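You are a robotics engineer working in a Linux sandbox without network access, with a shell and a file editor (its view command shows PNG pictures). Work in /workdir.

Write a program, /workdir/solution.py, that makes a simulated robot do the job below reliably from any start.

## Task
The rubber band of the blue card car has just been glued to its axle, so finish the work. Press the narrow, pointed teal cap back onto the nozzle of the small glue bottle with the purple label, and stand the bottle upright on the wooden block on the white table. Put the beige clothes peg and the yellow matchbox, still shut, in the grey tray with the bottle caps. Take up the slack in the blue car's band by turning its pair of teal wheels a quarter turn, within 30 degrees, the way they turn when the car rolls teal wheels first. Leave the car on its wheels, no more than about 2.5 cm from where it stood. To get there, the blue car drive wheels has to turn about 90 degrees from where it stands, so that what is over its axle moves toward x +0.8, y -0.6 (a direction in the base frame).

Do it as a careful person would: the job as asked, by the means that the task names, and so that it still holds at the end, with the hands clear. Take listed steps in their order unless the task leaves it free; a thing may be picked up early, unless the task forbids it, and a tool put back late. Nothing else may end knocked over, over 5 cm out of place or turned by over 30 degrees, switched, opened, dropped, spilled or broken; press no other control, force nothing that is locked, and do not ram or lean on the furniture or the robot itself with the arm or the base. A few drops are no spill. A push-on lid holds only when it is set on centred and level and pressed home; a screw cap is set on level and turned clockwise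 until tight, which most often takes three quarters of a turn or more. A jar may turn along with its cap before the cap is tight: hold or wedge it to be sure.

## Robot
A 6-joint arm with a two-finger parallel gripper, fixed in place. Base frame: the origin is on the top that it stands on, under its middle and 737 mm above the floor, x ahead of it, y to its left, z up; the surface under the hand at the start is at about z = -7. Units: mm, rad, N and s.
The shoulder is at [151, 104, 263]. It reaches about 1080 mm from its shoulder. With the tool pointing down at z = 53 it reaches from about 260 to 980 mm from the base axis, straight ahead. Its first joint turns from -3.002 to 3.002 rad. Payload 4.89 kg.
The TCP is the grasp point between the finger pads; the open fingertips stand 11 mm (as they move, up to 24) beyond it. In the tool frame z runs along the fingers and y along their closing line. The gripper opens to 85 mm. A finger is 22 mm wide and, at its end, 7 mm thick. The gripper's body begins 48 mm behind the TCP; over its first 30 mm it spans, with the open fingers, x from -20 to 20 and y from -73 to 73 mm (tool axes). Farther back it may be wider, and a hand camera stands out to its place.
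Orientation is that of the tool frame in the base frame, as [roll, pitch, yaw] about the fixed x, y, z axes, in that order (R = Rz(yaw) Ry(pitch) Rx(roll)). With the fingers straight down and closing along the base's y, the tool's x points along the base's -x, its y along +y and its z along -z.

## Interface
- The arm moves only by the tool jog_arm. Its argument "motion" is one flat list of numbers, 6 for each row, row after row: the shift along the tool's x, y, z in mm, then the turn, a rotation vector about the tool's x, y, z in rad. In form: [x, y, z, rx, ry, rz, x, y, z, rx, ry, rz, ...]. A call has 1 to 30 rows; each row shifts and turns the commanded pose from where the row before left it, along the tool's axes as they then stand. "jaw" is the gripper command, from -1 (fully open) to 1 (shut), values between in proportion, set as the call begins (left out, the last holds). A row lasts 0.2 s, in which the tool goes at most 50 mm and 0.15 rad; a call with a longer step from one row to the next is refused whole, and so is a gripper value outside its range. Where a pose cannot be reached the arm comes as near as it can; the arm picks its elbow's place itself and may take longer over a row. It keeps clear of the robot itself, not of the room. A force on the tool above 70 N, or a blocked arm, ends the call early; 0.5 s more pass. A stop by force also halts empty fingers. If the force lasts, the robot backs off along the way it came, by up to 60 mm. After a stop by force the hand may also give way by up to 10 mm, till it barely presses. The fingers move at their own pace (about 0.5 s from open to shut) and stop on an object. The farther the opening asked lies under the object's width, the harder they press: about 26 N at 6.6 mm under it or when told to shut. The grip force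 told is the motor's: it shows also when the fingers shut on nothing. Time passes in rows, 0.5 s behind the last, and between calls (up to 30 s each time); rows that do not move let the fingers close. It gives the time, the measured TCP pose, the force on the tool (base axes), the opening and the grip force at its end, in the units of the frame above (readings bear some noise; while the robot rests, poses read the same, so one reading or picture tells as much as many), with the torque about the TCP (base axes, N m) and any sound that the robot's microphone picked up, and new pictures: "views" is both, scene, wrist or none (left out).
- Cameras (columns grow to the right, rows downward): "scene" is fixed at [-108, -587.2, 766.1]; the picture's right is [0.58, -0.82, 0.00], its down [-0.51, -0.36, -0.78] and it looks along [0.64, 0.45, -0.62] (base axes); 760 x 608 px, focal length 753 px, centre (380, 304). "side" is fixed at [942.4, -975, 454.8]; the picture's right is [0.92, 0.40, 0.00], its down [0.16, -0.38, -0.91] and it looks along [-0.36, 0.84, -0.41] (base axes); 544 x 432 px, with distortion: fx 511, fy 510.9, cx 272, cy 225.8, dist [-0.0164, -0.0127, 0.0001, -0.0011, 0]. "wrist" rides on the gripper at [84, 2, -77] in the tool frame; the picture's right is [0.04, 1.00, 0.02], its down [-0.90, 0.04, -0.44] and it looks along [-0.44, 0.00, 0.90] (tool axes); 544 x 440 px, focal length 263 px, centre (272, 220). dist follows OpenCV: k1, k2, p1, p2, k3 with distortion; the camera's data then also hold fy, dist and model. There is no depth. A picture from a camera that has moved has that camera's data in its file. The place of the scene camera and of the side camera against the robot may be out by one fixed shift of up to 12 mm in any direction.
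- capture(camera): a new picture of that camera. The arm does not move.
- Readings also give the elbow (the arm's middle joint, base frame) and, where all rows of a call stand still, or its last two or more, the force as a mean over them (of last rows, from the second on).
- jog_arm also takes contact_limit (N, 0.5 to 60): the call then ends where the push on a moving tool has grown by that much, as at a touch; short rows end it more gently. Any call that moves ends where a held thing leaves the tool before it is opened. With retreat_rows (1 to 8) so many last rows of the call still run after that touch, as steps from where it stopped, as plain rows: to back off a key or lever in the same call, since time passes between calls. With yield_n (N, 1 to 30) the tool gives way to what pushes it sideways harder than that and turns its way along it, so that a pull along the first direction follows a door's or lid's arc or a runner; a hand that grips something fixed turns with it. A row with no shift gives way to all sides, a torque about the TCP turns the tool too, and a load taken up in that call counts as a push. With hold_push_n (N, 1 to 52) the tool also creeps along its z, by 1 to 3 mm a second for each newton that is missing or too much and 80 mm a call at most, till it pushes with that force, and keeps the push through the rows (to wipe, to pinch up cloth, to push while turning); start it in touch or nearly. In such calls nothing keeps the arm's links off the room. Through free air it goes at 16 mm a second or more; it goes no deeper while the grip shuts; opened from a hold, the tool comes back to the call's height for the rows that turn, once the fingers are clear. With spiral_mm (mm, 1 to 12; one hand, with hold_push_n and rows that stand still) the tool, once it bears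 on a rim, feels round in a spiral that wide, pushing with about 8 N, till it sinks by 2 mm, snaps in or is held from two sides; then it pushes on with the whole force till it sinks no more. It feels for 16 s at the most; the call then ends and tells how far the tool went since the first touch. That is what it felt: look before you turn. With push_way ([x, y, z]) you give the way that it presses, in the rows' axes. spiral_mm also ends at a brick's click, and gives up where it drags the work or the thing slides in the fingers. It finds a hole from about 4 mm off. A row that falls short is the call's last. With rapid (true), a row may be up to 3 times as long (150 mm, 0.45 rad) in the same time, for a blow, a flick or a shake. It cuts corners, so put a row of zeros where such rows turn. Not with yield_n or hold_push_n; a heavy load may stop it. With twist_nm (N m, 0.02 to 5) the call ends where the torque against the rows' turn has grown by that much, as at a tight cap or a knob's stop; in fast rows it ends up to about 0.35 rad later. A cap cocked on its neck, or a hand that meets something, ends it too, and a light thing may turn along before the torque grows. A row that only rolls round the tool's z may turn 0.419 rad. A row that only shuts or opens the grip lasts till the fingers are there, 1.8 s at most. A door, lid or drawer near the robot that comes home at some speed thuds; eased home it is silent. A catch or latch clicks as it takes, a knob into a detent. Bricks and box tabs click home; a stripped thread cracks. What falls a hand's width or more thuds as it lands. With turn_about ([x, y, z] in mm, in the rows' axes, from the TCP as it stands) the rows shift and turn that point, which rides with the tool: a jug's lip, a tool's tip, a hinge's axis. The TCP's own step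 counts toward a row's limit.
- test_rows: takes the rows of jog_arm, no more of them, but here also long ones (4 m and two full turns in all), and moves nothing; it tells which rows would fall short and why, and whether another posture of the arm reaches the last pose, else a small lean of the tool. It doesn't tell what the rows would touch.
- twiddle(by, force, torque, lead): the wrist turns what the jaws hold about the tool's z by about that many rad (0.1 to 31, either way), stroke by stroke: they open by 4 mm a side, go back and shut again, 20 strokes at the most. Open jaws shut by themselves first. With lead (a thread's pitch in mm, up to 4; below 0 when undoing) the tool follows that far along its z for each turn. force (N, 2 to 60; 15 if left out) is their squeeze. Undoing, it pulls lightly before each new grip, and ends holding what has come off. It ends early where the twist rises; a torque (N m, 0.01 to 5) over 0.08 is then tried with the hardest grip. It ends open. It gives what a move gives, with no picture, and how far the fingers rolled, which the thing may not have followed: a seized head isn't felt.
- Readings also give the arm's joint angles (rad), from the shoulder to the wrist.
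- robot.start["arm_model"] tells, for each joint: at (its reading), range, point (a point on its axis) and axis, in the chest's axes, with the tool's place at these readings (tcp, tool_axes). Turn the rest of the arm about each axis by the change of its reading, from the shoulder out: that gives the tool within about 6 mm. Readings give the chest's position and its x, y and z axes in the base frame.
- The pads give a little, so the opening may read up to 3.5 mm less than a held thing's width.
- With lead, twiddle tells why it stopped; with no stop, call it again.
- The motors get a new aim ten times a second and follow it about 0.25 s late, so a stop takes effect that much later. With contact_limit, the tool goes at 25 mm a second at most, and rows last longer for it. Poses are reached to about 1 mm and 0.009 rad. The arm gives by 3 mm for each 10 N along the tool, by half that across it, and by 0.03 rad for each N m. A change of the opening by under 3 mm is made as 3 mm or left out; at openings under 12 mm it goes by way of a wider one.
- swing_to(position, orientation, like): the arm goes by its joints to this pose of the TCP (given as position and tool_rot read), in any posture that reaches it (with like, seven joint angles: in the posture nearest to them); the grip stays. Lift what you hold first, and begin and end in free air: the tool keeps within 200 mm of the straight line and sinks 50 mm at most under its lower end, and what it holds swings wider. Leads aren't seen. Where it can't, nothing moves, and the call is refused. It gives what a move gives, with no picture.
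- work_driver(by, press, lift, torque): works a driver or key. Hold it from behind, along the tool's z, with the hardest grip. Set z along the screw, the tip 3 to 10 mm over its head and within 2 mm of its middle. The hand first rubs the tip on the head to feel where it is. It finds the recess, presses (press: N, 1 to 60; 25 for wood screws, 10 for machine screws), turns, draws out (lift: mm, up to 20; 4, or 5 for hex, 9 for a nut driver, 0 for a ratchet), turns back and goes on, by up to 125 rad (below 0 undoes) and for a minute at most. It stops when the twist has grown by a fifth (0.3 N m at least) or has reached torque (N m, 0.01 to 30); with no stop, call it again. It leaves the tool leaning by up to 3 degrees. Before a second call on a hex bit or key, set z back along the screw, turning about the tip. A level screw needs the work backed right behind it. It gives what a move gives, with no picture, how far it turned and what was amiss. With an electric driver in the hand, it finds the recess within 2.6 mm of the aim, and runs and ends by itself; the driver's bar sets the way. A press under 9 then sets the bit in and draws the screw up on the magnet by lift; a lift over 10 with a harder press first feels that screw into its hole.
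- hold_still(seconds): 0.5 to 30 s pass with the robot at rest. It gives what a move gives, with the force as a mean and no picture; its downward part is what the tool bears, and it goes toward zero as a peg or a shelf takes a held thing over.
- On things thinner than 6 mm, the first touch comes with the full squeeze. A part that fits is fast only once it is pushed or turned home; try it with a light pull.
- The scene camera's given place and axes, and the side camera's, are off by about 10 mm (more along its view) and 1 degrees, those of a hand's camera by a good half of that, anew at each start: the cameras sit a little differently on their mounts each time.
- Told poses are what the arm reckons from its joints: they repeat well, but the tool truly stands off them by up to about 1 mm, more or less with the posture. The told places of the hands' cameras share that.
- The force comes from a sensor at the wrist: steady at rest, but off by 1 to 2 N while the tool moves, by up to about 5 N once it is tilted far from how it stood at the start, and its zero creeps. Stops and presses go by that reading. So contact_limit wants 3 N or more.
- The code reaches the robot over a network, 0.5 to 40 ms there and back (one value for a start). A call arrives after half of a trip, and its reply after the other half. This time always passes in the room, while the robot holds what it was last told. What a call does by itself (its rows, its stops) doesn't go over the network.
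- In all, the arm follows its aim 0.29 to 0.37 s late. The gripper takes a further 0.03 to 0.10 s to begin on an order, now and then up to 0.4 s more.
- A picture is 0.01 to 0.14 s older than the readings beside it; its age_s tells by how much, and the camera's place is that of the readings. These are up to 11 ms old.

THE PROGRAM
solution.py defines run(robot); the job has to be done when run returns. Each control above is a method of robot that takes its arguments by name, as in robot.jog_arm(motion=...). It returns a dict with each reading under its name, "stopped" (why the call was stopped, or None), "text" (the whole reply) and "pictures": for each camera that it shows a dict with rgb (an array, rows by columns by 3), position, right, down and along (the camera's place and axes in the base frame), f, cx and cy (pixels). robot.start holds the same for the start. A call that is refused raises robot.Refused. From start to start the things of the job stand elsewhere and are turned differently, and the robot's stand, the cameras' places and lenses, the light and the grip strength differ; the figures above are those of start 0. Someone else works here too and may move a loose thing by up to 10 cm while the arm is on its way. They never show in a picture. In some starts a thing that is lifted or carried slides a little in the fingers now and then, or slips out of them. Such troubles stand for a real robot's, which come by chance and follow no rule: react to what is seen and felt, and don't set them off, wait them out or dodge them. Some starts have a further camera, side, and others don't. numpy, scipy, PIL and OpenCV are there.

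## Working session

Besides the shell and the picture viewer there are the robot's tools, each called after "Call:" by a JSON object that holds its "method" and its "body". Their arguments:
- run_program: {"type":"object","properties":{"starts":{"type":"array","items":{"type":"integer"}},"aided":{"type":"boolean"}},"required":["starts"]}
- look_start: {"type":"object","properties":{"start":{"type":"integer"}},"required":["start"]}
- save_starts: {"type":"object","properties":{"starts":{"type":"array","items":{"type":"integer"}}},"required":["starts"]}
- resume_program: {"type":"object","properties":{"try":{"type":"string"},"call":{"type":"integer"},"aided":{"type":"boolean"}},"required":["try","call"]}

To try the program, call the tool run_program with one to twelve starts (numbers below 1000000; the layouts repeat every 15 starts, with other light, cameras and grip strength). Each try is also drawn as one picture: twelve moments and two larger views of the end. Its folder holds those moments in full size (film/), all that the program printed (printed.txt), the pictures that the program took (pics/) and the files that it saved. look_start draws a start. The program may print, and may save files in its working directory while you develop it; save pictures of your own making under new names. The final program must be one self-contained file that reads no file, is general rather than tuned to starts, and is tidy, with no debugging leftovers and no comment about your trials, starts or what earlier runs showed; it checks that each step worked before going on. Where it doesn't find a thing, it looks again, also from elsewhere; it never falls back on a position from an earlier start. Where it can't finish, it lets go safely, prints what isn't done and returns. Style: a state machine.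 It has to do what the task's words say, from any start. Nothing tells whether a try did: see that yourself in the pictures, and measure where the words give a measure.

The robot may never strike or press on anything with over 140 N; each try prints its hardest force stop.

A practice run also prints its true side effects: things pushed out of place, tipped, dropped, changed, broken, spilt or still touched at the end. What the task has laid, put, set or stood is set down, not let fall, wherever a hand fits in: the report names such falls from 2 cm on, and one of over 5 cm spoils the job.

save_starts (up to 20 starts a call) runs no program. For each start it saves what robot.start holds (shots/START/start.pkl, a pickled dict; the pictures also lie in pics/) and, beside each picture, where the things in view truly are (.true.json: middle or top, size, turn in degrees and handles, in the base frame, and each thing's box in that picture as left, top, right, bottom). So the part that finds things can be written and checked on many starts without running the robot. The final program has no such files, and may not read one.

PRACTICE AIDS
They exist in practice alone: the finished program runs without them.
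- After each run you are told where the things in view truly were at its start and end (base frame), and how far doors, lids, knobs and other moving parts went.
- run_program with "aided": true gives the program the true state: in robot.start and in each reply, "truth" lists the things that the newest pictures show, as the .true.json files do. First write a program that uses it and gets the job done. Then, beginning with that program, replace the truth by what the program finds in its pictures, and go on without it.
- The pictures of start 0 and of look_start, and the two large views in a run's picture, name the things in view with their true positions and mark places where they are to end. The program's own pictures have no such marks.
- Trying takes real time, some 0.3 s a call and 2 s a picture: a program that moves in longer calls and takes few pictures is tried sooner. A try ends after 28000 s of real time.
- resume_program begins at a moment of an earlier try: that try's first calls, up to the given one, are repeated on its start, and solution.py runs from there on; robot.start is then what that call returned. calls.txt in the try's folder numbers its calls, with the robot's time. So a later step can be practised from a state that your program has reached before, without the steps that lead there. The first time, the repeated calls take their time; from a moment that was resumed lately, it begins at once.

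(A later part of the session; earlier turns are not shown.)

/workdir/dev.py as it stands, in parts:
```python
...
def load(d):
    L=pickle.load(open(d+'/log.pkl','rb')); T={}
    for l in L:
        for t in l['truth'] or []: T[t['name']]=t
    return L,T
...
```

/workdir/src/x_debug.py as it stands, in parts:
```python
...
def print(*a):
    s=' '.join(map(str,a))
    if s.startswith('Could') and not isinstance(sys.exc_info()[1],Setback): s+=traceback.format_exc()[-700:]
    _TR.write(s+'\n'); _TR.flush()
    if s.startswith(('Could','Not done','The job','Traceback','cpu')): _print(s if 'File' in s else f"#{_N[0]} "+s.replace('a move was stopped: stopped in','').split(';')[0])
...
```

```bash
cd /workdir && cat src/g_job.py
```

```text
# ---------------------------------------------------------------- the job

LONGEST_ROLL = 21.0


class State(Enum):
    SURVEY = "survey the table"
    SEAT_CAP = "set the cap on the nozzle"
    PRESS_CAP = "press the cap home"
    STAND_BOTTLE = "stand the bottle on the block"
    STOW_PEG = "put the peg in the tray"
    STOW_MATCHBOX = "put the matchbox in the tray"
    WIND = "turn the teal wheels"
    DONE = "done"


AFTER_GIVING_UP = {State.SURVEY: State.DONE, State.SEAT_CAP: State.STAND_BOTTLE, State.PRESS_CAP: State.STAND_BOTTLE,
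                   State.STAND_BOTTLE: State.STOW_PEG, State.STOW_PEG: State.STOW_MATCHBOX,
                   State.STOW_MATCHBOX: State.WIND, State.WIND: State.DONE}


class Job(Worker):
    """The state machine: each step checks its own result and gives the next state."""

    ATTEMPTS = 7

    def __init__(self, robot):
        super().__init__(robot)
        self.cap_top = None
        self.car_home = None

    def run(self):
        steps = {State.SURVEY: self.survey, State.SEAT_CAP: self.seat_cap, State.PRESS_CAP: self.press_cap,
                 State.STAND_BOTTLE: self.stand_bottle, State.STOW_PEG: self.stow_peg,
                 State.STOW_MATCHBOX: self.stow_matchbox, State.WIND: self.wind}
        order, state, visits, undone = list(State), State.SURVEY, Counter(), []
        while state is not State.DONE:
            visits[state] += 1
            if visits[state] > self.ATTEMPTS:
                undone += order[order.index(state):order.index(AFTER_GIVING_UP[state])]
                state = AFTER_GIVING_UP[state]
                continue
            try:
                state = steps[state]()
            except Exception as trouble:
                print(f"Could not {state.value}: {trouble}")
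                self.setbacks += 1
                self.get_clear()
        self.get_clear()
        print("Not done: " + ", ".join(state.value for state in undone) if undone else "The job is done.")

    def get_clear(self):
        for _ in range(3 if self.room else 0):
            try:
                return self.let_go()
            except (Setback, self.robot.Refused) as trouble:
                print(f"Could not let go: {trouble}")

    def survey(self):
        """Calibrate the hand camera, feel the table's height and find the wall."""
        arm = self.arm
        fixed = [View(picture) for name, picture in self.robot.start["pictures"].items() if name != "wrist"]
        cars = [car for view in fixed for car in find("car", [view], 0.0, worst=3.0)]
        if cars:
            self.hub = cars[0].foot
        outward = arm.outward(self.hub)
        views = [self.view_from(at(self.hub - back * heading(outward + turn), height), outward + turn, pitch)
                 for turn, height, pitch, back in SURVEY_VIEWS]
        self.mount = calibrate_mount(views, match_marks(views, self.hub, -4.0))
        views = [View(view.picture, view.tool, self.mount) for view in views]
        self.overview = views + fixed
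        self.room = Room(self.hub, -4.0)
        self.room.update(views)
        self.room = Room(self.hub, self.feel_table())
        self.room.update(views)
        self.hub = at(next(self.leads("car"), self.hub), self.room.table)
        normal, distance = find_wall(views, next(self.leads("tray"), self.hub))
        self.room.wall = normal, distance - 20
        tray = self.locate("tray")
        self.room.wall = find_wall(views + self.close_views["tray"], tray.foot)
        return State.SEAT_CAP

    def feel_table(self):
        room = self.room
        free = ndimage.distance_transform_edt(~room.littered) * room.CELL
        merit = np.minimum(free, 80) - np.linalg.norm(room.grid - self.hub, axis=-1) / 2
        places = room.grid.reshape(-1, 3)[np.argsort(-merit, axis=None)]
        poses = (Pose.of_tips(place, room.table, 0.0, self.arm.outward(place)) for place in places)
        pose = next(pose for pose in poses if self.arm.reaches(pose))
        self.travel(pose.shifted(45 * UP), gap=0.0)
        height = self.touch_down(pose, above=20.0, below=22.0)
        if not np.isfinite(height):
            raise Setback("the fingers did not meet the table")
        self.withdraw(60.0)
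        return room.table + height

    def upright(self, kind):
        """Locate the cap or the bottle, and stand it up if it has fallen over."""
        thing = self.locate(kind)
        if thing.fallen:
            self.grasp(kind, thing)
            self.set_aside()
            thing = self.locate(kind)
        if thing.fallen:
            raise Setback(f"the {kind} fell over again")
        return thing

    def seat_cap(self):
        arm = self.arm
        self.locate("block")
        bottle, cap = self.upright("bottle"), self.upright("cap")
        self.grasp("cap", cap)
        if apart(cap.foot, bottle.foot) > bottle.size[0] / 2:
            self.confirm_bottle(bottle)
        elif self.cap_is_fast():
            return State.STAND_BOTTLE
        seat = bottle.foot + CAP_SEAT * bottle.scale * UP
        pose = self.load.pose_for(seat, arm.outward(seat))
        over_nozzle = pose.shifted((bottle.top - seat[2] + 12) * UP)
        self.travel(over_nozzle.shifted(8 * UP))
        arm.move(over_nozzle, within=0.8)
        self.confirm_held()
        arm.sounds.clear()
        height = self.touch_down(pose, above=bottle.top - seat[2] + 8, below=7.0)
        if not -np.inf < height < 12:
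            raise Setback("the cap missed the nozzle")
        self.cap_top = seat + (height + cap.size[2]) * UP
        self.release()
        return State.PRESS_CAP

    def confirm_bottle(self, bottle):
        """With the cap in hand, check from beside the bottle that it still stands where it was seen."""
        arm, yaw, ground = self.arm, self.arm.outward(bottle.foot), self.ground()
        poses = [self.load.pose_for(bottle.foot + turned(yaw) @ [-35, side, CARRY_HEIGHT], yaw) for side in (-65, 65)]
        poses = [pose.shifted(max(self.rise_over(ground, pose.apply(self.body())), 0) * UP) for pose in poses]
        self.travel(arm.within_reach(max(poses, key=lambda pose: pose.point @ self.room.wall[0])))
        self.confirm_held()
        seen = find("bottle", [self.capture()], self.room.table, worst=2.6)
        if not any(apart(other.foot, bottle.foot) < 8 for other in seen):
            raise Setback("the bottle has moved")

    def cap_is_fast(self):
        """Draw the gripped cap off the nozzle; if the bottle comes along, set both down again."""
        pose = self.arm.pose
        before = PURPLE.mask(self.capture())
        self.withdraw(32.0)
        if np.sum(before & PURPLE.mask(self.capture())) <= 0.5 * before.sum():
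            return False
        self.touch_down(pose)
        self.release()
        return True

    def press_cap(self):
        """Press on the cap with shut fingers, ever harder, until it is heard to snap."""
        arm = self.arm

        def snapped():
            return any("snap" in sound or "click" in sound for sound in arm.sounds)

        pose = Pose.of_tips(self.cap_top, self.cap_top[2], 0.0, arm.pose.yaw)
        arm.move(pose.shifted(18 * UP), gap=0.0)
        arm.move(pose.shifted(10 * UP), within=0.8)
        unloaded = arm.force[2]
        if not np.isfinite(self.touch_down(pose, above=8.0, below=14.0)):
            self.withdraw(40.0)
            return State.SEAT_CAP
        pushed, lowest = np.zeros(3), arm.point[2] - 11
        while not snapped() and arm.force[2] - unloaded < 56 and pushed[2] > -40 and arm.point[2] > lowest:
            shift = at(np.clip(0.8 * (pose.point - arm.point), -0.8, 0.8), -2.5)
            arm.nudge(shift)
            pushed += shift
        arm.nudge(-pushed)
        self.withdraw(40.0)
        return State.STAND_BOTTLE if snapped() else State.SEAT_CAP

    def stand_bottle(self):
        self.room.known.pop("cap", None)
        block, bottle = self.locate("block"), self.upright("bottle")
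        if block.inset(bottle.foot) > bottle.size[0] / 2 + 2 and bottle.foot[2] > block.top - 10:
            return State.STOW_PEG
        self.grasp("bottle", bottle)
        self.set_down(at(block.foot, block.top), self.arm.outward(block.foot), leeway=16.0, onto=("block", block.top))
        return State.STAND_BOTTLE

    def look_into_tray(self):
        """Locate the tray, its bottle caps and what has been put in it."""
        room, tray = self.room, self.locate("tray")
        views = self.close_views["tray"]
        stowed = {}
        for kind, colour in (("peg", WOOD), ("matchbox", YELLOW)):
            things = find(kind, views, room.table + TRAY_FLOOR)
            if kind in room.known and room.known[kind].shows(colour, views):
                things.append(room.known[kind])
            for thing in things:
                if tray.inset(thing.corners()).min() > -4:
                    stowed.setdefault(kind, thing)
        room.known.update(stowed)
        room.bottle_caps = [cap for cap in find_bottle_caps(views, tray)
                            if all(thing.inset(cap.foot) < -5 for thing in stowed.values())]
        return tray, stowed

    def spot_in_tray(self, load):
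        """The place and yaw with the most room for a load and the fingers, and how much room that is."""
        room, tray = self.room, self.room.known["tray"]
        around, fixed = Surroundings(room, tray.foot), Surroundings(room, tray.foot, ignore="bottle caps")
        places = level_grid(tray.foot, 110, 1.5, room.table + TRAY_FLOOR).reshape(-1, 3)
        places = places[tray.inset(places) > 20]
        body = np.vstack([hand_points(load.gap + RELEASE_SLACK[load.kind]), load.points])
        options = []
        for yaw in tray.yaw + np.arange(48) * np.pi / 24:
            if self.arm.reaches(load.pose_for(tray.foot, yaw)):
                points = load.pose_for(np.zeros(3), yaw).apply(body) + places[:, None]
                clearance = around.clearance(points)
                merit = (np.minimum(clearance, 10) + 4 * np.minimum(fixed.clearance(points), 2)
                         + 2 * np.minimum(room.wall_gap(points), WALL_MARGIN + 3)
                         - 0.5 * abs(wrap(yaw - bearing(room.wall[0]))))
                options.append((merit.max(), places[merit.argmax()], yaw, clearance[merit.argmax()]))
        if not options:
            raise Setback("the tray is out of reach")
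        return max(options, key=lambda option: option[0])[1:]

    def make_room(self):
        """Ease the tray's bottle caps aside until the matchbox fits between them. Gives its berth."""
        for attempt in range(4):
            tray = self.room.known["tray"]
            box = Thing(np.zeros(3), 0.0, MATCHBOX_SIZE * tray.scale, 1.0, 0.0)
            grip = Pose.of_tips(box.foot, TIP_HEIGHTS["matchbox"], box.size[1], 0.0)
            foot, yaw, clearance = self.spot_in_tray(Load.taken("matchbox", box, grip, box.size[1]))
            berth = replace(box, foot=foot, yaw=yaw)
            if clearance > 3.0 or attempt == 3:
                return berth
            fingers = replace(berth, size=np.array([FINGER_WIDTH, box.size[1] + 28, box.size[2]]))
            for cap in self.room.bottle_caps:
                places = level_grid(cap.foot, 24, 1.0, cap.foot[2]).reshape(-1, 3)
                needed = cap.size[0] / 2 + 6.5
                places = places[np.maximum(berth.inset(places), fingers.inset(places)) < -needed]
                goal = min(places, key=lambda place: apart(place, cap.foot), default=cap.foot)
                if apart(goal, cap.foot) > 1.5:
                    self.push(cap, goal - cap.foot, berth.foot)
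            self.withdraw(40.0)
            self.look_into_tray()

    def push(self, cap, shift, start):
        """Shove a bottle cap with the shut fingertips, coming down at start."""
        arm, way = self.arm, shift / np.linalg.norm(shift)
        facing = bearing(self.room.wall[0])
        yaw = facing + np.clip(wrap(bearing(way) - facing, np.pi / 2), -0.6, 0.6)
        reach = np.abs(way @ turned(yaw)) @ [FINGER_WIDTH / 2, FINGER_THICKNESS + 1, 0]
        touch = cap.foot - (cap.size[0] / 2 + reach) * way
        for pitch in (0.0, 0.1, 0.2, 0.3, 0.4):
            poses = [Pose.of_tips(place, cap.foot[2] + 3, 0.0, yaw, pitch) for place in (start, touch, touch + shift)]
            if min(self.room.wall_gap(pose.apply(hand_points(0.0))) for pose in poses) > WALL_MARGIN:
                self.travel(poses[0].shifted(25 * UP), gap=0.0)
                if not any(arm.feel_to(pose, step=4.0) for pose in poses):
                    arm.move(poses[1], step=10.0)
                self.withdraw(25.0)
                return

    def stow(self, kind):
        """Put the thing in the tray. Tells whether it was seen to lie there already."""
        tray, stowed = self.look_into_tray()
        if kind in stowed and stowed[kind].foot[2] < self.room.table + TRAY_FLOOR + 7:
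            return True
        berth = None if "matchbox" in stowed else self.make_room()
        self.grasp(kind, self.locate(kind))
        if abs(self.load.pitch) > 0.25 or self.load.gap > 46:
            self.set_aside()
            self.grasp(kind, self.locate(kind))
        if kind == "peg" and berth:
            self.room.bottle_caps.append(berth)
        foot, yaw, _ = self.spot_in_tray(self.load)
        self.set_down(foot, yaw, leeway=12.5, onto=("tray", foot[2] + 0.8 * BOTTLE_CAP_SIZE[2]))
        return False

    def stow_peg(self):
        return State.STOW_MATCHBOX if self.stow("peg") else State.STOW_PEG

    def stow_matchbox(self):
        return State.WIND if self.stow("matchbox") else State.STOW_MATCHBOX

    def wind(self):
        """Roll the car on the table, teal wheels first, until it is seen to have gone far enough."""
        arm, car = self.arm, self.locate("car")
        if self.car_home is None:
            self.car_home = car.foot
        forward = heading(car.yaw)
        remaining = min(np.pi / 2 * WHEEL_RADIUS * car.scale, LONGEST_ROLL) - (car.foot - self.car_home) @ forward
        if abs(remaining) < 2.0:
            return State.DONE
        self.grasp("car", car)
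        unloaded, onto_drive_wheels = arm.force[2], 0.02 * np.cross(UP, forward)
        arm.nudge(0.7 * UP, onto_drive_wheels)
        arm.bear_down(unloaded + 4.5)
        arm.nudge(remaining * forward, step=1.5)
        arm.nudge(0.3 * UP, -onto_drive_wheels)
        self.release()
        return State.WIND


def run(robot):
    Job(robot).run()
```

```bash
cd /workdir && cat src/a_arm.py; cat src/e_room.py
```

```text
"""Finish the rubber band car: cap the glue bottle, tidy up and wind the drive wheels.

Units are mm, rad and N, in the robot's base frame.
"""
from collections import Counter
from dataclasses import dataclass, replace
from enum import Enum
from functools import cached_property
from itertools import product

import cv2
import numpy as np
from scipy import ndimage
from scipy.optimize import least_squares
from scipy.spatial.transform import Rotation

UP = np.array([0.0, 0.0, 1.0])
FULL_GAP = 85.0
FINGER_WIDTH = 22.0
FINGER_THICKNESS = 7.0


class Setback(Exception):
    """A step did not work out and has to be tried afresh."""


# ---------------------------------------------------------------- geometry

def wrap(angle, period=2 * np.pi):
    return (angle + period / 2) % period - period / 2


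def heading(yaw):
    return np.array([np.cos(yaw), np.sin(yaw), 0.0])


def bearing(vector):
    return float(np.arctan2(vector[1], vector[0]))


def at(place, z):
    return np.array([place[0], place[1], z], float)


def apart(a, b):
    """Horizontal distance between two places."""
    return float(np.hypot(a[0] - b[0], a[1] - b[1]))


def turned(yaw, pitch=0.0):
    """Rotation that raises the x axis by pitch and then turns it to yaw."""
    cy, sy, cp, sp = np.cos(yaw), np.sin(yaw), np.cos(pitch), np.sin(pitch)
    return np.array([[cy * cp, -sy, -cy * sp], [sy * cp, cy, -sy * sp], [sp, 0.0, cp]])


def tip_length(gap):
    """How far the fingertips stand beyond the TCP at this opening."""
    return float(np.interp(gap, [0, 20, 40, 55, 70, 85], [24.3, 24.0, 22.3, 19.8, 16.2, 11.0]))


@dataclass(frozen=True)
class Pose:
    """A tool pose with a level closing line.

    The hand camera looks towards yaw, and a positive pitch points the fingers that way too.
    """
    point: np.ndarray
    yaw: float
    pitch: float = 0.0

    @property
    def axes(self):
        return turned(self.yaw, self.pitch) * [-1.0, 1.0, -1.0]

    def shifted(self, shift):
        return replace(self, point=self.point + shift)

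    def at_height(self, z):
        return replace(self, point=at(self.point, z))

    def apply(self, points):
        """Tool-frame points in the base frame."""
        return points @ self.axes.T + self.point

    def by_point(self, point):
        """The pose that has this tool-frame point where this one has the TCP."""
        return self.shifted(-self.axes @ point)

    @staticmethod
    def of_tips(place, lowest, gap, yaw, pitch=0.0):
        """The pose with the fingertips over place and their lowest corner at that height."""
        tips = at(place, lowest + FINGER_WIDTH / 2 * abs(np.sin(pitch)))
        return Pose(tips + turned(yaw, pitch)[:, 2] * tip_length(gap), yaw, pitch)


# ---------------------------------------------------------------- the arm

class Arm:
    """Absolute moves, reach and readings on top of the robot's relative jogs."""

    def __init__(self, robot):
        self.robot = robot
        self.reading = robot.start
        self.sounds = []
        model, chest = robot.start["arm_model"], np.array(robot.start["chest position"])
        joints = np.array(model["point"]) + chest
        across = np.array(model["axis"][1])

        def link(a, b):
            return np.linalg.norm(np.cross(joints[b] - joints[a], across))

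        self.pivot = joints[0]
        self.stretch = link(1, 3) + link(3, 4)
        self.wrist_link = apart(joints[5], joints[6])
        self.side_offset = (joints[5] - joints[0]) @ across
        self.hand_length = (np.array(model["tcp"]) + chest - joints[5]) @ model["axis"][6]
        self.roll_range = model["range"][6][1]

    @property
    def point(self):
        return np.array(self.reading["position"], float)

    @property
    def axes(self):
        return Rotation.from_euler("xyz", self.reading["tool_rot"]).as_matrix()

    @property
    def pose(self):
        axes = self.axes
        yaw = bearing(axes[:, 1]) - np.pi / 2
        return Pose(self.point, yaw, float(np.arctan2(axes[:, 2] @ heading(yaw), -axes[2, 2])))

    @property
    def gap(self):
        return self.reading["finger_gap"]

    @property
    def squeeze(self):
        return self.reading["grasp_force"]

    @property
    def force(self):
        return np.array(self.reading.get("mean force", self.reading["ft_force"]), float)

    def outward(self, place):
        """The yaw of the arm's plane when its wrist is over place."""
        radius = max(apart(place, self.pivot), 2 * abs(self.side_offset))
        return bearing(place[:2] - self.pivot[:2]) - np.arcsin(self.side_offset / radius)

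    def reaches(self, pose, spare=5.0):
        """Whether the arm gets there with its elbow up, clear of its own stand."""
        x, y, z = pose.axes.T
        wrist = pose.point - self.hand_length * z
        plane = self.outward(wrist)
        link = np.cross(z, heading(plane + np.pi / 2))
        link /= np.linalg.norm(link)
        span = wrist - self.wrist_link * link - self.pivot
        ahead = span @ heading(plane)
        roll = np.arctan2(y @ link, -x @ link)
        return (ahead > max(165, 110 + 0.55 * span[2]) and np.hypot(ahead, span[2]) < self.stretch - spare
                and abs(roll) < self.roll_range - 0.12 and self.pivot[2] + span[2] > 150 and -1.7 < plane < 2.3)

    def within_reach(self, pose):
        """The nearest pose on the line through the base that the arm reaches with ease."""
        way = heading(bearing(pose.point - self.pivot))
        for turn, shift in product((0.0, 0.15, -0.15, 0.4, -0.4), sorted(range(-500, 400, 10), key=abs)):
            other = Pose(pose.point + way * shift, pose.yaw + turn, pose.pitch)
            if self.reaches(other, spare=8.0):
                return other
        raise Setback("a pose is out of reach")

    def jog(self, rows, **options):
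        """Run rows, in as many calls as it takes. Tells whether they were stopped."""
        for first in range(0, len(rows), 30):
            motion = [float(value) for row in rows[first:first + 30] for value in row]
            self.reading = self.robot.jog_arm(motion=motion, **options)
            self.sounds += [line for line in self.reading["text"].splitlines() if line.startswith("heard")]
            if self.reading["stopped"]:
                return True
        return False

    def between(self, start, goal, step):
        """Poses along a straight line, with the wrist turning the way that its range allows."""
        planes = [self.outward(pose.point - self.hand_length * pose.axes[:, 2]) for pose in (start, goal)]
        turn = wrap(goal.yaw - planes[1]) - wrap(start.yaw - planes[0]) + wrap(planes[1] - planes[0])
        shift, nod = goal.point - start.point, goal.pitch - start.pitch
        count = int(max(np.linalg.norm(shift) / step, np.hypot(turn, nod) / 0.13)) + 1
        return [Pose(start.point + part * shift, start.yaw + part * turn, start.pitch + part * nod)
                for part in np.arange(1, count + 1) / count]

    def rows_through(self, poses, step):
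        rows, point, axes = [], self.point, self.axes
        for start, goal in zip([self.pose, *poses], poses):
            for pose in self.between(start, goal, step):
                spin = Rotation.from_matrix(axes.T @ pose.axes).as_rotvec()
                spin *= min(1.0, 0.149 / max(np.linalg.norm(spin), 1e-9))
                rows.append([*(axes.T @ (pose.point - point)), *spin])
                point, axes = pose.point, axes @ Rotation.from_rotvec(spin).as_matrix()
        return rows

    def move(self, *poses, step=45.0, gap=None, within=2.0):
        """Go through free air by way of the poses and end that near the last one."""
        options = {} if gap is None else {"jaw": self.jaw(gap)}
        for _ in range(4):
            if self.jog(self.rows_through(poses, step) + [[0.0] * 6], **options):
                raise Setback("a move was stopped: " + str(self.reading["stopped"]))
            poses = poses[-1:]
            miss = np.linalg.norm(poses[0].point - self.point)
            if miss <= within:
                return
        if miss > within + 3.0:
            raise Setback("the arm did not get where it was sent")

    def feel_to(self, pose, limit=4.0, step=5.0):
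        """Go towards pose until something is touched. Tells whether it was."""
        return self.jog(self.rows_through([pose], step), contact_limit=limit)

    def nudge(self, shift, turn=np.zeros(3), step=2.0):
        """Change the commanded pose, keeping what push there is, and take a steady force reading."""
        count = int(np.linalg.norm(shift) / step) + 1
        if self.jog([np.r_[shift @ self.axes, turn @ self.axes] / count] * count + [[0.0] * 6] * 3):
            raise Setback("a push was stopped: " + str(self.reading["stopped"]))

    def bear_down(self, force):
        """From a bare touch, settle to about that upward force reading."""
        for _ in range(3):
            self.nudge(np.clip(0.25 * (self.force[2] - force), -1.5, 1.5) * UP)

    @staticmethod
    def jaw(gap):
        return float(np.clip(1 - 2 * gap / FULL_GAP, -1, 1))

    def set_gap(self, gap):
        self.jog([[0.0] * 6] * 2, jaw=self.jaw(gap))


# ---------------------------------------------------------------- the room

def hand_points(gap):
    """Points on those sides of the hand that could meet something, in the tool frame."""
    tip, inner = tip_length(gap), gap / 2
    knuckle = 64 + gap / 9
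    finger = [(11, inner, tip), (11, inner + 3.5, tip), (11, inner + FINGER_THICKNESS, tip),
              (11, inner, tip - 18), (8, inner + 12, tip - 8), (8, inner + 14, tip - 18),
              (19, inner, tip - 38), (19, inner + 17, tip - 38), (19, (inner + 17 + knuckle) / 2, tip - 48),
              (14, knuckle, tip - 80 + gap / 3.5), (20, knuckle, tip - 100), (38, 38, -60), (38, 38, -120)]
    points = [(x * half, side * y, z) for half, y, z in finger for x in (-1, -0.5, 0, 0.5, 1) for side in (1, -1)]
    camera = [(x, y, z) for x in (58, 84, 110) for y in (-26, 0, 26) for z in (-62, -108)]
    wrist = [(*(radius * way), z) for way in COMPASS[::2] for radius, z in ((56, -125), (56, -200), (62, -320))]
    return np.array(points + camera + wrist, float)


class Room:
    """What stands on the table, as far as the pictures have shown, and the wall behind it."""

    CELL = 3.0
    TALL = np.arange(40.0, 155.0, 15.0)

    def __init__(self, centre, table):
        self.table = table
        self.grid = level_grid(centre, 810, self.CELL, table)
        self.littered = np.ones(self.grid.shape[:2], bool)
        self.solid = np.ones((len(self.TALL), *self.littered.shape), bool)
        self.known = {}
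        self.bottle_caps = []
        self.wall = np.zeros(3), np.inf

    def update(self, views, subject=None):
        """Space through which the table, thin litter or the views' subject is seen is empty."""
        bare, covered, hidden = np.zeros((3, *self.littered.shape), bool)
        for view in views:
            steep = np.linalg.norm(self.grid - view.position, axis=-1) < 2.2 * (view.position[2] - self.table)
            known = np.zeros_like(view.clear)
            for thing in self.known.values():
                if view.grain(thing.foot) * view.focal > thing.size[0]:
                    known |= view.outline(thing.corners(4.0))
            clear = morph(view.clear, cv2.MORPH_ERODE, 4)
            bare |= steep & (view.sample(view.bare, self.grid) > 0.5)
            covered |= steep & (view.sample(clear & ~view.bare & ~known, self.grid) > 0.5)
            hidden |= steep & (view.sample(known, self.grid) > 0.5)
            others = clear & ~view.bare & ~view.outline(subject.corners(6.0)) if subject else clear & ~view.bare
            bulky = morph(morph(morph(others, cv2.MORPH_OPEN, 4), cv2.MORPH_DILATE, 9), cv2.MORPH_ERODE, 5)
            for layer, height in zip(self.solid, self.TALL):
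                layer &= view.sample(clear & ~bulky, self.grid + height * UP) < 0.5
        self.littered = ~bare & (covered | self.littered & ~hidden)

    def remove(self, kind):
        if kind in self.known:
            elsewhere = ~self.known.pop(kind).covers(self.grid, 4.0)
            self.littered &= elsewhere
            self.solid &= elsewhere

    def relief(self, bulky_height):
        """How high unknown things stand: what is tall rises from bulky litter, and only large things overhang."""
        unknown = self.littered.copy()
        for thing in self.known.values():
            unknown &= ~thing.covers(self.grid, 6.0)
        bulky = morph(unknown, cv2.MORPH_OPEN, 2)
        relief = np.where(bulky, bulky_height, 4.0) * unknown
        support = morph(unknown, cv2.MORPH_OPEN, 3)
        overhang = morph(support, cv2.MORPH_DILATE, 4) | morph(morph(unknown, cv2.MORPH_OPEN, 5), cv2.MORPH_DILATE, 25)
        for layer, height in zip(self.solid, self.TALL):
            support = layer & overhang & morph(support, cv2.MORPH_DILATE, height / 10)
            relief[support] = np.maximum(relief[support], height + 8)
        return relief

    def heights(self, points, bulky_height, ignore=None):
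        """How high things stand at a grid of points; bulky litter has at least the given height."""
        heights = self.relief(bulky_height)[cells(self.grid, points)]
        for thing in self.known.values():
            heights[thing.covers(points, 4.0)] = 0.0
        for kind, thing in [*self.known.items(), *product(["bottle caps"], self.bottle_caps)]:
            if kind != ignore:
                rim = kind == "tray"
                mask = thing.covers(points, 3.0) & ~thing.covers(points, -3.0) if rim else thing.covers(points)
                heights[mask] = np.maximum(heights[mask], thing.top - self.table)
        return heights

    def wall_gap(self, points):
        normal, distance = self.wall
        return distance - (points @ normal).max(-1)

    def holds(self, place, hub):
        """Whether a place is surely over the table: near the hub and not much farther from the wall."""
        return apart(place, hub) < 420 and (place - hub) @ self.wall[0] > -130


def cells(grid, points):
    """Rows and columns of the cells of a level grid that lie under the points."""
    cell = grid[0, 1, 0] - grid[0, 0, 0]
    return tuple(np.clip((points[..., axis] - grid[0, 0, axis]) / cell + 0.5, 0, len(grid) - 1).astype(np.int32)
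                 for axis in (1, 0))


class Surroundings:
    """Distances to whatever stands around one place, for several heights."""

    LEVELS = np.array([0.0, 5, 12, 18, 24, 33, 45, 60, 80, 100, 125, 150, 200])

    def __init__(self, room, centre, ignore=None, half=260, cell=1.0):
        self.room = room
        self.grid = level_grid(centre, half, cell, room.table)
        heights = room.heights(self.grid, 30.0, ignore)

        def depth(mask):
            return cell * np.clip(cv2.distanceTransform(mask.astype(np.uint8), cv2.DIST_L2, 5) - 0.5, 0, 99)

        self.distances = np.stack([depth(heights <= level) - depth(heights > level) for level in self.LEVELS], -1)

    def clearance(self, points, litter=False):
        """The least sideways distance of each set of points, heeding flat litter only if asked to."""
        levels = np.searchsorted(self.LEVELS, points[..., 2] - self.room.table - 2) - 1
        return self.distances[(*cells(self.grid, points), np.maximum(levels, 0 if litter else 1))].min(-1)
```

```bash
cd /workdir && cat src/d_things.py
```

```text
# ---------------------------------------------------------------- the things

# Usual sizes; each fit finds the actual one.
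CAP_PROFILE = ((0.0, 7.2), (9.7, 7.0), (28.2, 5.6))
CAP_SIZE = np.array([16.0, 16.0, 29.0])
BOTTLE_SIZE = np.array([22.0, 22.0, 68.0])
CAP_SEAT = 43.0
LABEL_HEIGHTS, LABEL_RADIUS = (4.8, 29.2), 10.9
BLOCK_SIZE = np.array([89.0, 69.0, 22.0])
PEG_SIZE, PEG_TAPER = np.array([67.5, 15.2, 10.0]), 0.27
MATCHBOX_SIZE = np.array([53.0, 37.0, 15.0])
CHASSIS_SIZE = np.array([87.0, 42.0, 19.5])
WHEEL_RADIUS = 14.55
TRAY_SIZE, TRAY_FLOOR = np.array([195.0, 125.0, 20.0]), 4.0
BOTTLE_CAP_SIZE = np.array([30.0, 30.0, 11.5])
UNIT_BOX = box_corners((-0.5, -0.5, 0.0), (0.5, 0.5, 1.0))


@dataclass(frozen=True)
class Thing:
    """A thing as seen: the middle of its underside, and its size along yaw, across and up.

    A thing that does not rest on its usual face has fallen; yaw then points from base to top.
    """
    foot: np.ndarray
    yaw: float
    size: np.ndarray
    scale: float
    misfit: float
    fallen: bool = False
    taper: float = 0.0

    @property
    def top(self):
        return self.foot[2] + self.size[2]

    def local(self, points):
        return (points - self.foot) @ turned(self.yaw)

    def inset(self, points):
        """How far the points lie inside the footprint, which is round if as long as it is wide."""
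        local = np.abs(self.local(points)[..., :2])
        if self.size[0] == self.size[1]:
            return self.size[0] / 2 - np.linalg.norm(local, axis=-1)
        excess = local - self.size[:2] / 2
        return -np.minimum(excess.max(-1), 0) - np.linalg.norm(np.maximum(excess, 0), axis=-1)

    def covers(self, points, margin=0.0):
        """Which of the points lie over the footprint or within margin of it."""
        reach = self.size[:2].max() + abs(margin)
        near = (np.abs(points[..., 0] - self.foot[0]) < reach) & (np.abs(points[..., 1] - self.foot[1]) < reach)
        near[near] = self.inset(points[near]) > -margin
        return near

    def shows(self, colour, views):
        """Whether most of its top has that colour in all the views."""
        grid = level_grid(self.foot, 60, 1.0, self.top - 2)
        core = self.covers(grid, -2.0)
        return core.any() and all(view.sample(colour.mask(view), grid)[core].mean() > 0.6 for view in views)

    def corners(self, margin=0.0):
        return UNIT_BOX * (self.size + [2 * margin, 2 * margin, 0]) @ turned(self.yaw).T + self.foot

    def hull(self):
        """Points over its underside and round its top edge."""
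        ring = COMPASS if self.size[0] == self.size[1] else COMPASS / np.abs(COMPASS).max(1, keepdims=True)
        points = [[x / 2, y / 2 * (1 - self.taper * x), z] for x, y in ring for z in (0.0, 1.0)]
        points += [[x / 5, y / 5, 0.0] for x, y in ring[::4]]
        return np.array(points) * self.size @ turned(self.yaw).T + self.foot


def fit_thing(blobs, table, shape, size, yaw=0.0, fallen=False):
    """Fit shape(foot, yaw, scale, view): on the table, unless several views show that it rests higher."""
    def fit(guess, rise):
        return fit_outline(blobs, lambda p, view: shape(p[:3], p[3], p[4], view), guess, [25.0, 25.0, rise, 2.0, 0.06])

    best, misfit = fit([*at(blobs[0].centre, table), yaw, 1.0], 0.3)
    if len(blobs) > 1:
        raised, other_misfit = fit([*best[:4], 1.0], 30.0)
        if raised[2] > table + 8 and other_misfit < misfit:
            best, misfit = raised, other_misfit
    return Thing(best[:3], best[3], size * best[4], best[4], misfit, fallen)


def find_cap(views, table):
    def standing(foot, yaw, scale, view):
        return lathe(CAP_PROFILE, foot, UP, scale)

    def lying(foot, yaw, scale, view):
        base = foot + scale * (CAP_SIZE[0] / 2 * UP - CAP_SIZE[2] / 2 * heading(yaw))
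        return lathe(CAP_PROFILE, base, turned(yaw, -0.05)[:, 0], scale)

    for blobs in sightings(views, CAP_TEAL, table + 12, (11, 75)):
        yield fit_thing(blobs, table, standing, CAP_SIZE)
        for yaw in (blobs[0].yaw, blobs[0].yaw + np.pi):
            yield fit_thing(blobs, table, lying, CAP_SIZE[::-1], yaw, fallen=True)


def label_points(base, axis, scale, view):
    """The edges of that part of the bottle's label which faces the camera."""
    sideways = np.cross(axis, view.position - base)
    distance = np.linalg.norm(sideways) + 1e-6
    angles = np.linspace(-1, 1, 15)[:, None] * (np.arccos(min(LABEL_RADIUS * scale / distance, 0.9)) - 0.39)
    arc = (np.cos(angles) * np.cross(sideways, axis) + np.sin(angles) * sideways) * LABEL_RADIUS / distance
    return np.concatenate([base + scale * (height * axis + arc) for height in LABEL_HEIGHTS])


def find_bottle(views, table):
    def standing(foot, yaw, scale, view):
        return label_points(foot, UP, scale, view)

    def lying(middle, yaw, scale, view):
        base = middle + scale * (LABEL_RADIUS * UP - np.mean(LABEL_HEIGHTS) * heading(yaw))
        return label_points(base, heading(yaw), scale, view)

    def neck_shows(label, yaw):
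        along, across = np.meshgrid(np.arange(18.0, 50.0), np.arange(-12.0, 13.0))
        strip = np.stack([along, across, np.full_like(along, LABEL_RADIUS)], -1) @ turned(yaw).T + label.foot
        return sum(np.abs(np.diff(view.sample(view.balanced, strip), axis=0)).mean() for view in views)

    def tidy(view, mask):
        return morph(morph(mask, cv2.MORPH_OPEN, 1), cv2.MORPH_CLOSE, 3)

    for blobs in sightings(views, PURPLE, table + 14, (12, 80), tidy):
        yield fit_thing(blobs, table, standing, BOTTLE_SIZE)
        for yaw in blobs[0].yaw + np.arange(4) * np.pi / 4:
            label = fit_thing(blobs, table, lying, BOTTLE_SIZE[::-1], yaw, fallen=True)
            yaw = max((label.yaw, label.yaw + np.pi), key=lambda way: neck_shows(label, way))
            onward = label.scale * (BOTTLE_SIZE[2] / 2 - np.mean(LABEL_HEIGHTS))
            yield replace(label, foot=label.foot + onward * heading(yaw), yaw=yaw, misfit=label.misfit + 0.2)


def solid(size, taper=0.0):
    """The shape of a box that narrows along its length."""
    corners = UNIT_BOX * size
    corners[:, 1] *= 1 - taper * np.sign(corners[:, 0])
    return lambda foot, yaw, scale, view: scale * corners @ turned(yaw).T + foot


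def face(size, axis):
    """The shape of whichever of a box's two faces across that axis is nearer to the camera."""
    def shape(foot, yaw, scale, view):
        corners = solid(size)(foot, yaw, scale, view)
        faces = corners[UNIT_BOX[:, axis] > 0.1], corners[UNIT_BOX[:, axis] < 0.1]
        return min(faces, key=lambda points: np.linalg.norm(points.mean(0) - view.position))
    return shape


def pixels_for(view, table, length):
    """About how many pixels a length on the table takes up."""
    return length * view.focal / (1.15 * (view.position[2] - table))


def find_block(views, table):
    def tidy(view, mask):
        mask = morph(mask, cv2.MORPH_CLOSE, 1)
        bottle = morph(PURPLE.mask(view) | CAP_TEAL.mask(view), cv2.MORPH_OPEN, 1)
        whole = ndimage.binary_fill_holes(mask | morph(bottle, cv2.MORPH_DILATE, pixels_for(view, table, 9)))
        core = morph(whole, cv2.MORPH_OPEN, pixels_for(view, table, 13))
        return morph(mask & morph(core, cv2.MORPH_DILATE, pixels_for(view, table, 5)), cv2.MORPH_CLOSE,
                     pixels_for(view, table, 18))

    for blobs in sightings(views, WOOD, table + 15, (65, 150), tidy):
        for yaw in (blobs[0].yaw, blobs[0].yaw + np.pi / 2):
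            yield fit_thing(blobs, table, solid(BLOCK_SIZE), BLOCK_SIZE, yaw)


def find_peg(views, table):
    def without_neighbours(view, mask):
        bulky = morph(mask, cv2.MORPH_OPEN, pixels_for(view, table, 18))
        others = morph(bulky | (view.vividness > 0.56), cv2.MORPH_DILATE, 2)
        return morph(mask & ~others, cv2.MORPH_CLOSE, 1)

    def without_sticks(view, mask):
        mask = without_neighbours(view, mask)
        return mask & morph(morph(mask, cv2.MORPH_OPEN, pixels_for(view, table, 2.5)), cv2.MORPH_DILATE, 2)

    on_edge = PEG_SIZE[[0, 2, 1]]
    for tidy in (without_neighbours, without_sticks):
        for blobs in sightings(views, WOOD, table + 6, (48, 100), tidy):
            for yaw in (blobs[0].yaw, blobs[0].yaw + np.pi):
                yield replace(fit_thing(blobs, table, solid(PEG_SIZE, PEG_TAPER), PEG_SIZE, yaw), taper=PEG_TAPER)
            yield fit_thing(blobs, table, solid(on_edge), on_edge, blobs[0].yaw)


def find_matchbox(views, table):
    def whole(view, mask):
        return morph(mask, cv2.MORPH_CLOSE, 2)

    def without_neighbours(view, mask):
        mask = morph(mask & (view.hsv[1] > 0.48), cv2.MORPH_CLOSE, 1)
        return split(morph(mask, cv2.MORPH_OPEN, 1), pixels_for(view, table, 11))

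    for tidy in (whole, without_neighbours):
        for blobs in sightings(views, YELLOW, table + 15, (35, 110), tidy):
            for yaw in (blobs[0].yaw, blobs[0].yaw + np.pi / 2):
                yield fit_thing(blobs, table, face(MATCHBOX_SIZE, 2), MATCHBOX_SIZE, yaw)
                for size in (MATCHBOX_SIZE[[0, 2, 1]], MATCHBOX_SIZE[[1, 2, 0]]):
                    on_edge = fit_thing(blobs, table, face(size, 1), size, yaw, fallen=True)
                    yield replace(on_edge, misfit=on_edge.misfit + 0.3)


def find_car(views, table):
    """The blue chassis; its yaw points to the teal wheels."""
    def tidy(view, mask):
        return morph(morph(mask, cv2.MORPH_OPEN, 1), cv2.MORPH_CLOSE, pixels_for(view, table, 14))

    wheels = [blobs[0].centre for blobs in sightings(views[:1], WHEEL_TEAL, table + WHEEL_RADIUS, (14, 60))]
    for blobs in sightings(views, BLUE, table + CHASSIS_SIZE[2], (60, 120), tidy):
        car = fit_thing(blobs, table, face(CHASSIS_SIZE, 2), CHASSIS_SIZE, blobs[0].yaw)
        ahead = [car.local(wheel)[0] for wheel in wheels if 30 < apart(wheel, car.foot) < 72]
        if ahead and abs(np.mean(ahead)) > 25:
            yield replace(car, yaw=car.yaw + (np.pi if np.mean(ahead) < 0 else 0.0))


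def find_tray(views, table):
    """A dark, cool grey rectangle around a cluster of coloured bottle caps."""
    last, rim = views[-1], table + TRAY_SIZE[2]
    discs = blobs_of(last, morph(last.vividness > 0.3, cv2.MORPH_CLOSE, 1), table + 10, (20, 190))
    caps = np.array([blob.centre for blob in discs if 16 < blob.width < 125
                     for _ in range(1 + int(blob.length / 55))]).reshape(-1, 3)
    standpoint = np.mean([view.position for view in views], 0)
    run = np.linspace(-0.8, 0.8, 14)
    normals = np.repeat([[1.0, 0, 0], [-1, 0, 0], [0, 1, 0], [0, -1, 0]], len(run), 0)
    border = (normals + np.tile(run, 4)[:, None] * normals[:, [1, 0, 2]]) * TRAY_SIZE / 2
    paleness = {view: view.shade + 8 * np.clip(view.balanced[..., 0] / view.balanced[..., 1] - 1, -0.1, 0.0)
                for view in views}

    def contrast(view, trials, depth):
        """The far side counts little: there the tray merges with its shadow on the wall."""
        axes = Rotation.from_euler("z", trials[:, 2:3]).as_matrix().transpose(0, 2, 1)
        middles = np.c_[trials[:, :2], np.full(len(trials), rim)][:, None]
        outer, inner = [(border * trials[:, 3, None, None] + side * normals) @ axes + middles
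                        for side in (depth, -depth)]
        seen = view.sample(view.clear, outer) * view.sample(view.clear, inner)
        step = np.tanh((view.sample(paleness[view], outer) - view.sample(paleness[view], inner)) / 1.2)
        weights = 1 - 0.85 * np.maximum(normals @ axes @ heading(bearing(middles[0, 0] - standpoint)), 0)
        return np.average(np.where(seen > 0.99, step, 0.2), 1, weights)

    seeds = []
    for cap in caps:
        cluster = caps[np.linalg.norm(caps - cap, axis=1) < 110]
        if len(cluster) >= 3 and all(apart(cluster.mean(0), seed) > 30 for seed in seeds):
            seeds.append(cluster.mean(0))
    for seed in seeds:
        best = np.array([seed[0], seed[1], 0.0, 1.0])
        for reach, counts, depth in (((50, 50, 1.5, 0.04), (11, 11, 24, 2), 11.0),
                                     ((12, 12, 0.12, 0.1), (7, 7, 7, 7), 6.0),
                                     ((5, 5, 0.05, 0.05), (7, 7, 7, 7), 3.0),
                                     ((2, 2, 0.02, 0.02), (5, 5, 5, 5), 2.0)):
            steps = np.meshgrid(*[np.linspace(-far, far, count) for far, count in zip(reach, counts)])
            trials = best + np.stack(steps, -1).reshape(-1, 4)
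            best = trials[sum(contrast(view, trials, depth) for view in views).argmax()]
        clarity = np.mean([contrast(view, best[None], 6.0) for view in views])
        tray = Thing(at(best, table), best[2], TRAY_SIZE * best[3], best[3], 0.6 / max(clarity, 0.01))
        floor = last.outline(tray.corners(-8.0)) & last.clear
        if np.sum(tray.inset(caps) > 8) >= 3 and floor.any() and np.mean(last.vividness[floor] < 0.2) > 0.35:
            yield tray


def find_bottle_caps(views, tray):
    """The coloured or white rings on the tray's floor."""
    size = BOTTLE_CAP_SIZE * tray.scale
    grid = level_grid(tray.foot, 130, 1.0, tray.foot[2] + TRAY_FLOOR)
    inside = tray.inset(grid) > size[0] / 2 - 3
    marked = seen = 0.0
    for view in views:
        shade = view.sample(view.shade, grid + size[2] * UP)
        bright = (cv2.morphologyEx(shade, cv2.MORPH_TOPHAT, np.ones((9, 9), np.uint8)) - 0.12) / 0.25
        vivid = (view.sample(view.vividness, grid + 0.8 * size[2] * UP) - 0.22) / 0.2
        clear = view.sample(view.clear, grid + size[2] * UP)
        marked, seen = marked + np.clip(np.maximum(bright, vivid), 0, 1) * clear, seen + clear
    radius = np.hypot(*np.mgrid[-22:23, -22:23]) - size[0] / 2
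    ring, around = (radius > -3.5) & (radius < -0.5), (radius > 1.5) & (radius < 4.5)
    marked = marked * (tray.inset(grid) > 1) / np.maximum(seen, 1.0)
    match = cv2.filter2D(marked, -1, ring / ring.sum() - around / around.sum()) * inside
    peaks = (match == ndimage.maximum_filter(match, 35)) & (match > 0.44)
    return [Thing(foot, 0.0, size, tray.scale, 0.0) for foot in grid[peaks]]


def find_wall(views, place):
    """The wall behind a place on the table, by its dark seam with the table: its normal and its distance."""
    cell = 2.0
    grid = level_grid(place, 900, cell, place[2])
    seam = weight = 0.0
    for view in views:
        groove = cv2.morphologyEx(view.shade, cv2.MORPH_BLACKHAT, np.ones((9, 9), np.uint8))
        usable = morph(view.clear & ~morph(~view.bare, cv2.MORPH_OPEN, 6), cv2.MORPH_ERODE, 4)
        trust = view.sample(usable, grid) * (400 / np.linalg.norm(grid - view.position, axis=-1)) ** 4
        seam, weight = seam + view.sample(np.minimum(groove, 0.12) - 0.03, grid) * trust, weight + trust
    seam = (seam / (weight + 0.02)).astype(np.float32)
    beyond, along = np.arange(0.0, 450.0, 1.5), np.arange(-750, 750, 8)
    lines = []
    for yaw in bearing(place) + np.arange(-1.3, 1.3, 0.007):
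        points = place + beyond[:, None, None] * heading(yaw) + along[:, None] * heading(yaw + np.pi / 2)
        cells = ((points - grid[0, 0])[..., :2] / cell).astype(np.float32)
        strength = ndimage.gaussian_filter1d(cv2.remap(seam, cells, None, cv2.INTER_LINEAR).mean(1), 1.5)
        lines.append((strength.max(), yaw, beyond[strength.argmax()]))
    _, yaw, distance = max(lines)
    return heading(yaw), place @ heading(yaw) + distance


FINDERS = {"cap": find_cap, "bottle": find_bottle, "block": find_block, "peg": find_peg,
           "matchbox": find_matchbox, "car": find_car, "tray": find_tray}


def find(kind, views, table, worst=2.0):
    """The things of that kind in the views, the best match first."""
    things = []
    for thing in sorted(FINDERS[kind](views, table), key=lambda thing: thing.misfit):
        if thing.misfit < worst and all(apart(thing.foot, other.foot) > 35 for other in things):
            things.append(thing)
    return things
```

```bash
cd /workdir && sed -n '/^#9[5-9] /p;/^#10[0-3] /p;/^#11[7-9] /p;/^#12[0-2] /p' runs/023_start67/jogs.txt; ls runs/023_start67 runs/023_start67/film; for s in 61 62 64 72; do echo == $s; grep -E "FALLEN|Could|set_aside|job|Not" runs/023_start$s/trace.txt | cut -c1-150; done; cat mont.py
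```

```text
#95 t202.6 p[546.4,156.0,261.3] r[-3.14,-0.101,-3.109] F[-0.06,-0.09,0.22] M[-0.01,-0.01,-0.01] g85.1 0.2  
#97 t206.6 p[529.3,165.3,261.1] r[3.138,-0.1,-1.503] F[0.0,0.2,0.4] M[-0.02,0.0,0.0] g85.1 0.1  
#99 t210.6 p[535.9,164.8,54.9] r[-3.138,-1.049,-1.747] F[1.1,1.0,-0.7] M[-0.16,0.07,-0.09] g42.4 0.1  
#101 t211.7 p[535.3,165.0,45.0] r[-3.138,-1.049,-1.756] F[1.3,1.2,-0.4] M[-0.09,0.06,-0.09] g42.4 0.0  
#102 t213.6 p[535.7,164.3,25.5] r[-3.136,-1.046,-1.757] F[1.0,1.0,0.2] M[-0.06,0.01,-0.08] g42.4 0.0  stopped in row 5: the force on the tool changed by
#103 t216.4 p[536.0,165.2,128.7] r[3.128,-1.054,-1.742] F[1.3,1.4,-1.1] M[-0.21,0.08,-0.12] g42.4 0.0  
#118 t252.0 p[536.2,164.4,55.0] r[-3.135,-1.051,-1.755] F[1.3,1.4,-0.6] M[-0.15,0.07,-0.1] g42.0 0.1  
#120 t253.1 p[535.5,165.5,45.2] r[-3.135,-1.051,-1.747] F[1.3,1.3,-0.3] M[-0.11,0.06,-0.11] g42.4 0.1  
#121 t254.9 p[536.0,165.0,25.9] r[3.133,-1.047,-1.733] F[1.1,0.9,-0.6] M[-0.12,0.05,-0.1] g42.4 0.1  stopped in row 5: the force on the tool changed by
#122 t257.8 p[535.2,165.4,128.6] r[-3.133,-1.049,-1.747] F[1.2,1.1,-0.8] M[-0.14,0.06,-0.11] g42.4 0.0  
runs/023_start67:
calls.txt
film
film.png
jogs.txt
log.pkl
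mount.npy
pics
printed.txt
room.pkl
solution.py
start.pkl
trace.txt

runs/023_start67/film:
00_0s.png
01_26s.png
02_73s.png
03_97s.png
04_125s.png
05_164s.png
06_211s.png
07_271s.png
08_342s.png
09_405s.png
10_510s.png
11_643s.png
== 61
  [171|26] inspect(bottle, [ 328.5 -342.3   -2.7]) -> T([ 365.1 -317.3   -2.8] y29 s0.970 m0.78 FALLEN w21.3)
  [177|28] inspect(bottle, [ 365.1 -317.3   -2.8]) -> T([ 365.2 -317.3   -2.8] y29 s0.979 m0.71 FALLEN w21.5)
  [192|29] grasp(bottle, T([ 365.2 -317.3   -2.8] y29 s0.979 m0.71 FALLEN w21.5)) -> None at [ 362.8 -318.1   25.7] F[ 0.5 -0.5  1. ] g20.3 
  [192 #97] set_aside()
The job is done.
== 62
  [107|18] inspect(bottle, [ 328.4 -398.2   -6.8]) -> T([ 330.  -363.9   -6.7] y81 s0.973 m0.70 FALLEN w21.4)
  [117|19] grasp(bottle, T([ 330.  -363.9   -6.7] y81 s0.973 m0.70 FALLEN w21.4)) -> None at [ 329.4 -366.9   22.5] F[ 0.4  0.7 -0.8] g20.5 
  [117 #52] set_aside()
Could not put the peg in the tray: the peg has moved
The job is done.
== 64
  [189|26] inspect(bottle, [695.1 130.7  -9.6]) -> T([648.3 110.9  -9.8] y-158 s1.119 m1.19 FALLEN w24.6)
  [196|28] inspect(bottle, [648.3 110.9  -9.8]) -> T([648.8 110.5  -9.7] y-156 s1.114 m1.08 FALLEN w24.5)
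  [208|29] grasp(bottle, T([648.8 110.5  -9.7] y-156 s1.114 m1.08 FALLEN w24.5)) -> None at [650.9 111.2  19.1] F[-0.3  0.4 -0.1] g23.7 
  [208 #101] set_aside()
  [376 #183] set_aside()
The job is done.
== 72
  [178|26] inspect(bottle, [465.3  38.3  -7.9]) -> T([503.5  21.9  -8. ] y-24 s1.027 m0.77 FALLEN w22.6)
  [184|28] inspect(bottle, [503.5  21.9  -8. ]) -> T([503.6  21.7  -8. ] y-24 s1.031 m0.75 FALLEN w22.7)
  [210|32] grasp(bottle, T([503.6  21.7  -8. ] y-24 s1.031 m0.75 FALLEN w22.7)) -> None at [511.1  17.8  16.4] F[ 3.4 -2.3  0.6] g21.1 
  [210 #102] set_aside()
The job is done.
import sys,pickle,cv2,numpy as np
def mont(ims,cols,out,scale=1):
    h=max(i.shape[0] for i in ims); w=max(i.shape[1] for i in ims)
    rows=(len(ims)+cols-1)//cols
    M=np.zeros((rows*h,cols*w,3),np.uint8)
    for k,i in enumerate(ims): M[k//cols*h:k//cols*h+i.shape[0],k%cols*w:k%cols*w+i.shape[1]]=i
    if scale!=1: M=cv2.resize(M,None,fx=scale,fy=scale,interpolation=cv2.INTER_CUBIC if scale>1 else cv2.INTER_AREA)
    cv2.imwrite(out,M[...,::-1])
if __name__=='__main__':
    L=pickle.load(open(sys.argv[1]+'/log.pkl','rb'))
    idx=[int(x) for x in sys.argv[2].split(',')]
    ims=[]
    for i in idx:
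        im=L[i]['pic']['rgb'].copy(); cv2.putText(im,f"{i} {L[i]['tag']}",(5,15),0,0.5,(255,0,0),1); ims.append(im)
    mont(ims,int(sys.argv[3]),'v/m.png',float(sys.argv[4]) if len(sys.argv)>4 else 1)
```

```bash
cd /workdir && python3 mont.py runs/023_start67 29,33,49,57 2 && python3 - <<'E'
import pickle
L=pickle.load(open('runs/023_start67/log.pkl','rb'))
for i in (29,33,49):
    for t in L[i]['truth'] or []:
        if 'glue' in str(t).lower(): print(i,t)
E
```

```text
29 {'name': 'instant glue bottle', 'centre': [533.0, 150.0, 11.0], 'size': [23.0, 22.0, 71.0], 'yaw': -11.0, 'tilt': 90, 'foot_top_z': [0.0, 22.0]}
29 {'name': 'instant glue cap', 'centre': [538.0, 174.0, 11.0], 'size': [18.0, 18.0, 30.0], 'yaw': -11.0, 'tilt': 90, 'foot_top_z': [-1.0, 22.0]}
33 {'name': 'instant glue bottle', 'centre': [533.0, 150.0, 11.0], 'size': [23.0, 22.0, 71.0], 'yaw': -11.0, 'tilt': 90, 'foot_top_z': [0.0, 22.0]}
33 {'name': 'instant glue cap', 'centre': [538.0, 174.0, 11.0], 'size': [18.0, 18.0, 30.0], 'yaw': -11.0, 'tilt': 90, 'foot_top_z': [-1.0, 22.0]}
49 {'name': 'instant glue bottle', 'centre': [533.0, 150.0, 11.0], 'size': [23.0, 22.0, 71.0], 'yaw': -11.0, 'tilt': 90, 'foot_top_z': [0.0, 22.0]}
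49 {'name': 'instant glue cap', 'centre': [538.0, 174.0, 11.0], 'size': [18.0, 18.0, 30.0], 'yaw': -11.0, 'tilt': 90, 'foot_top_z': [-1.0, 22.0]}
```

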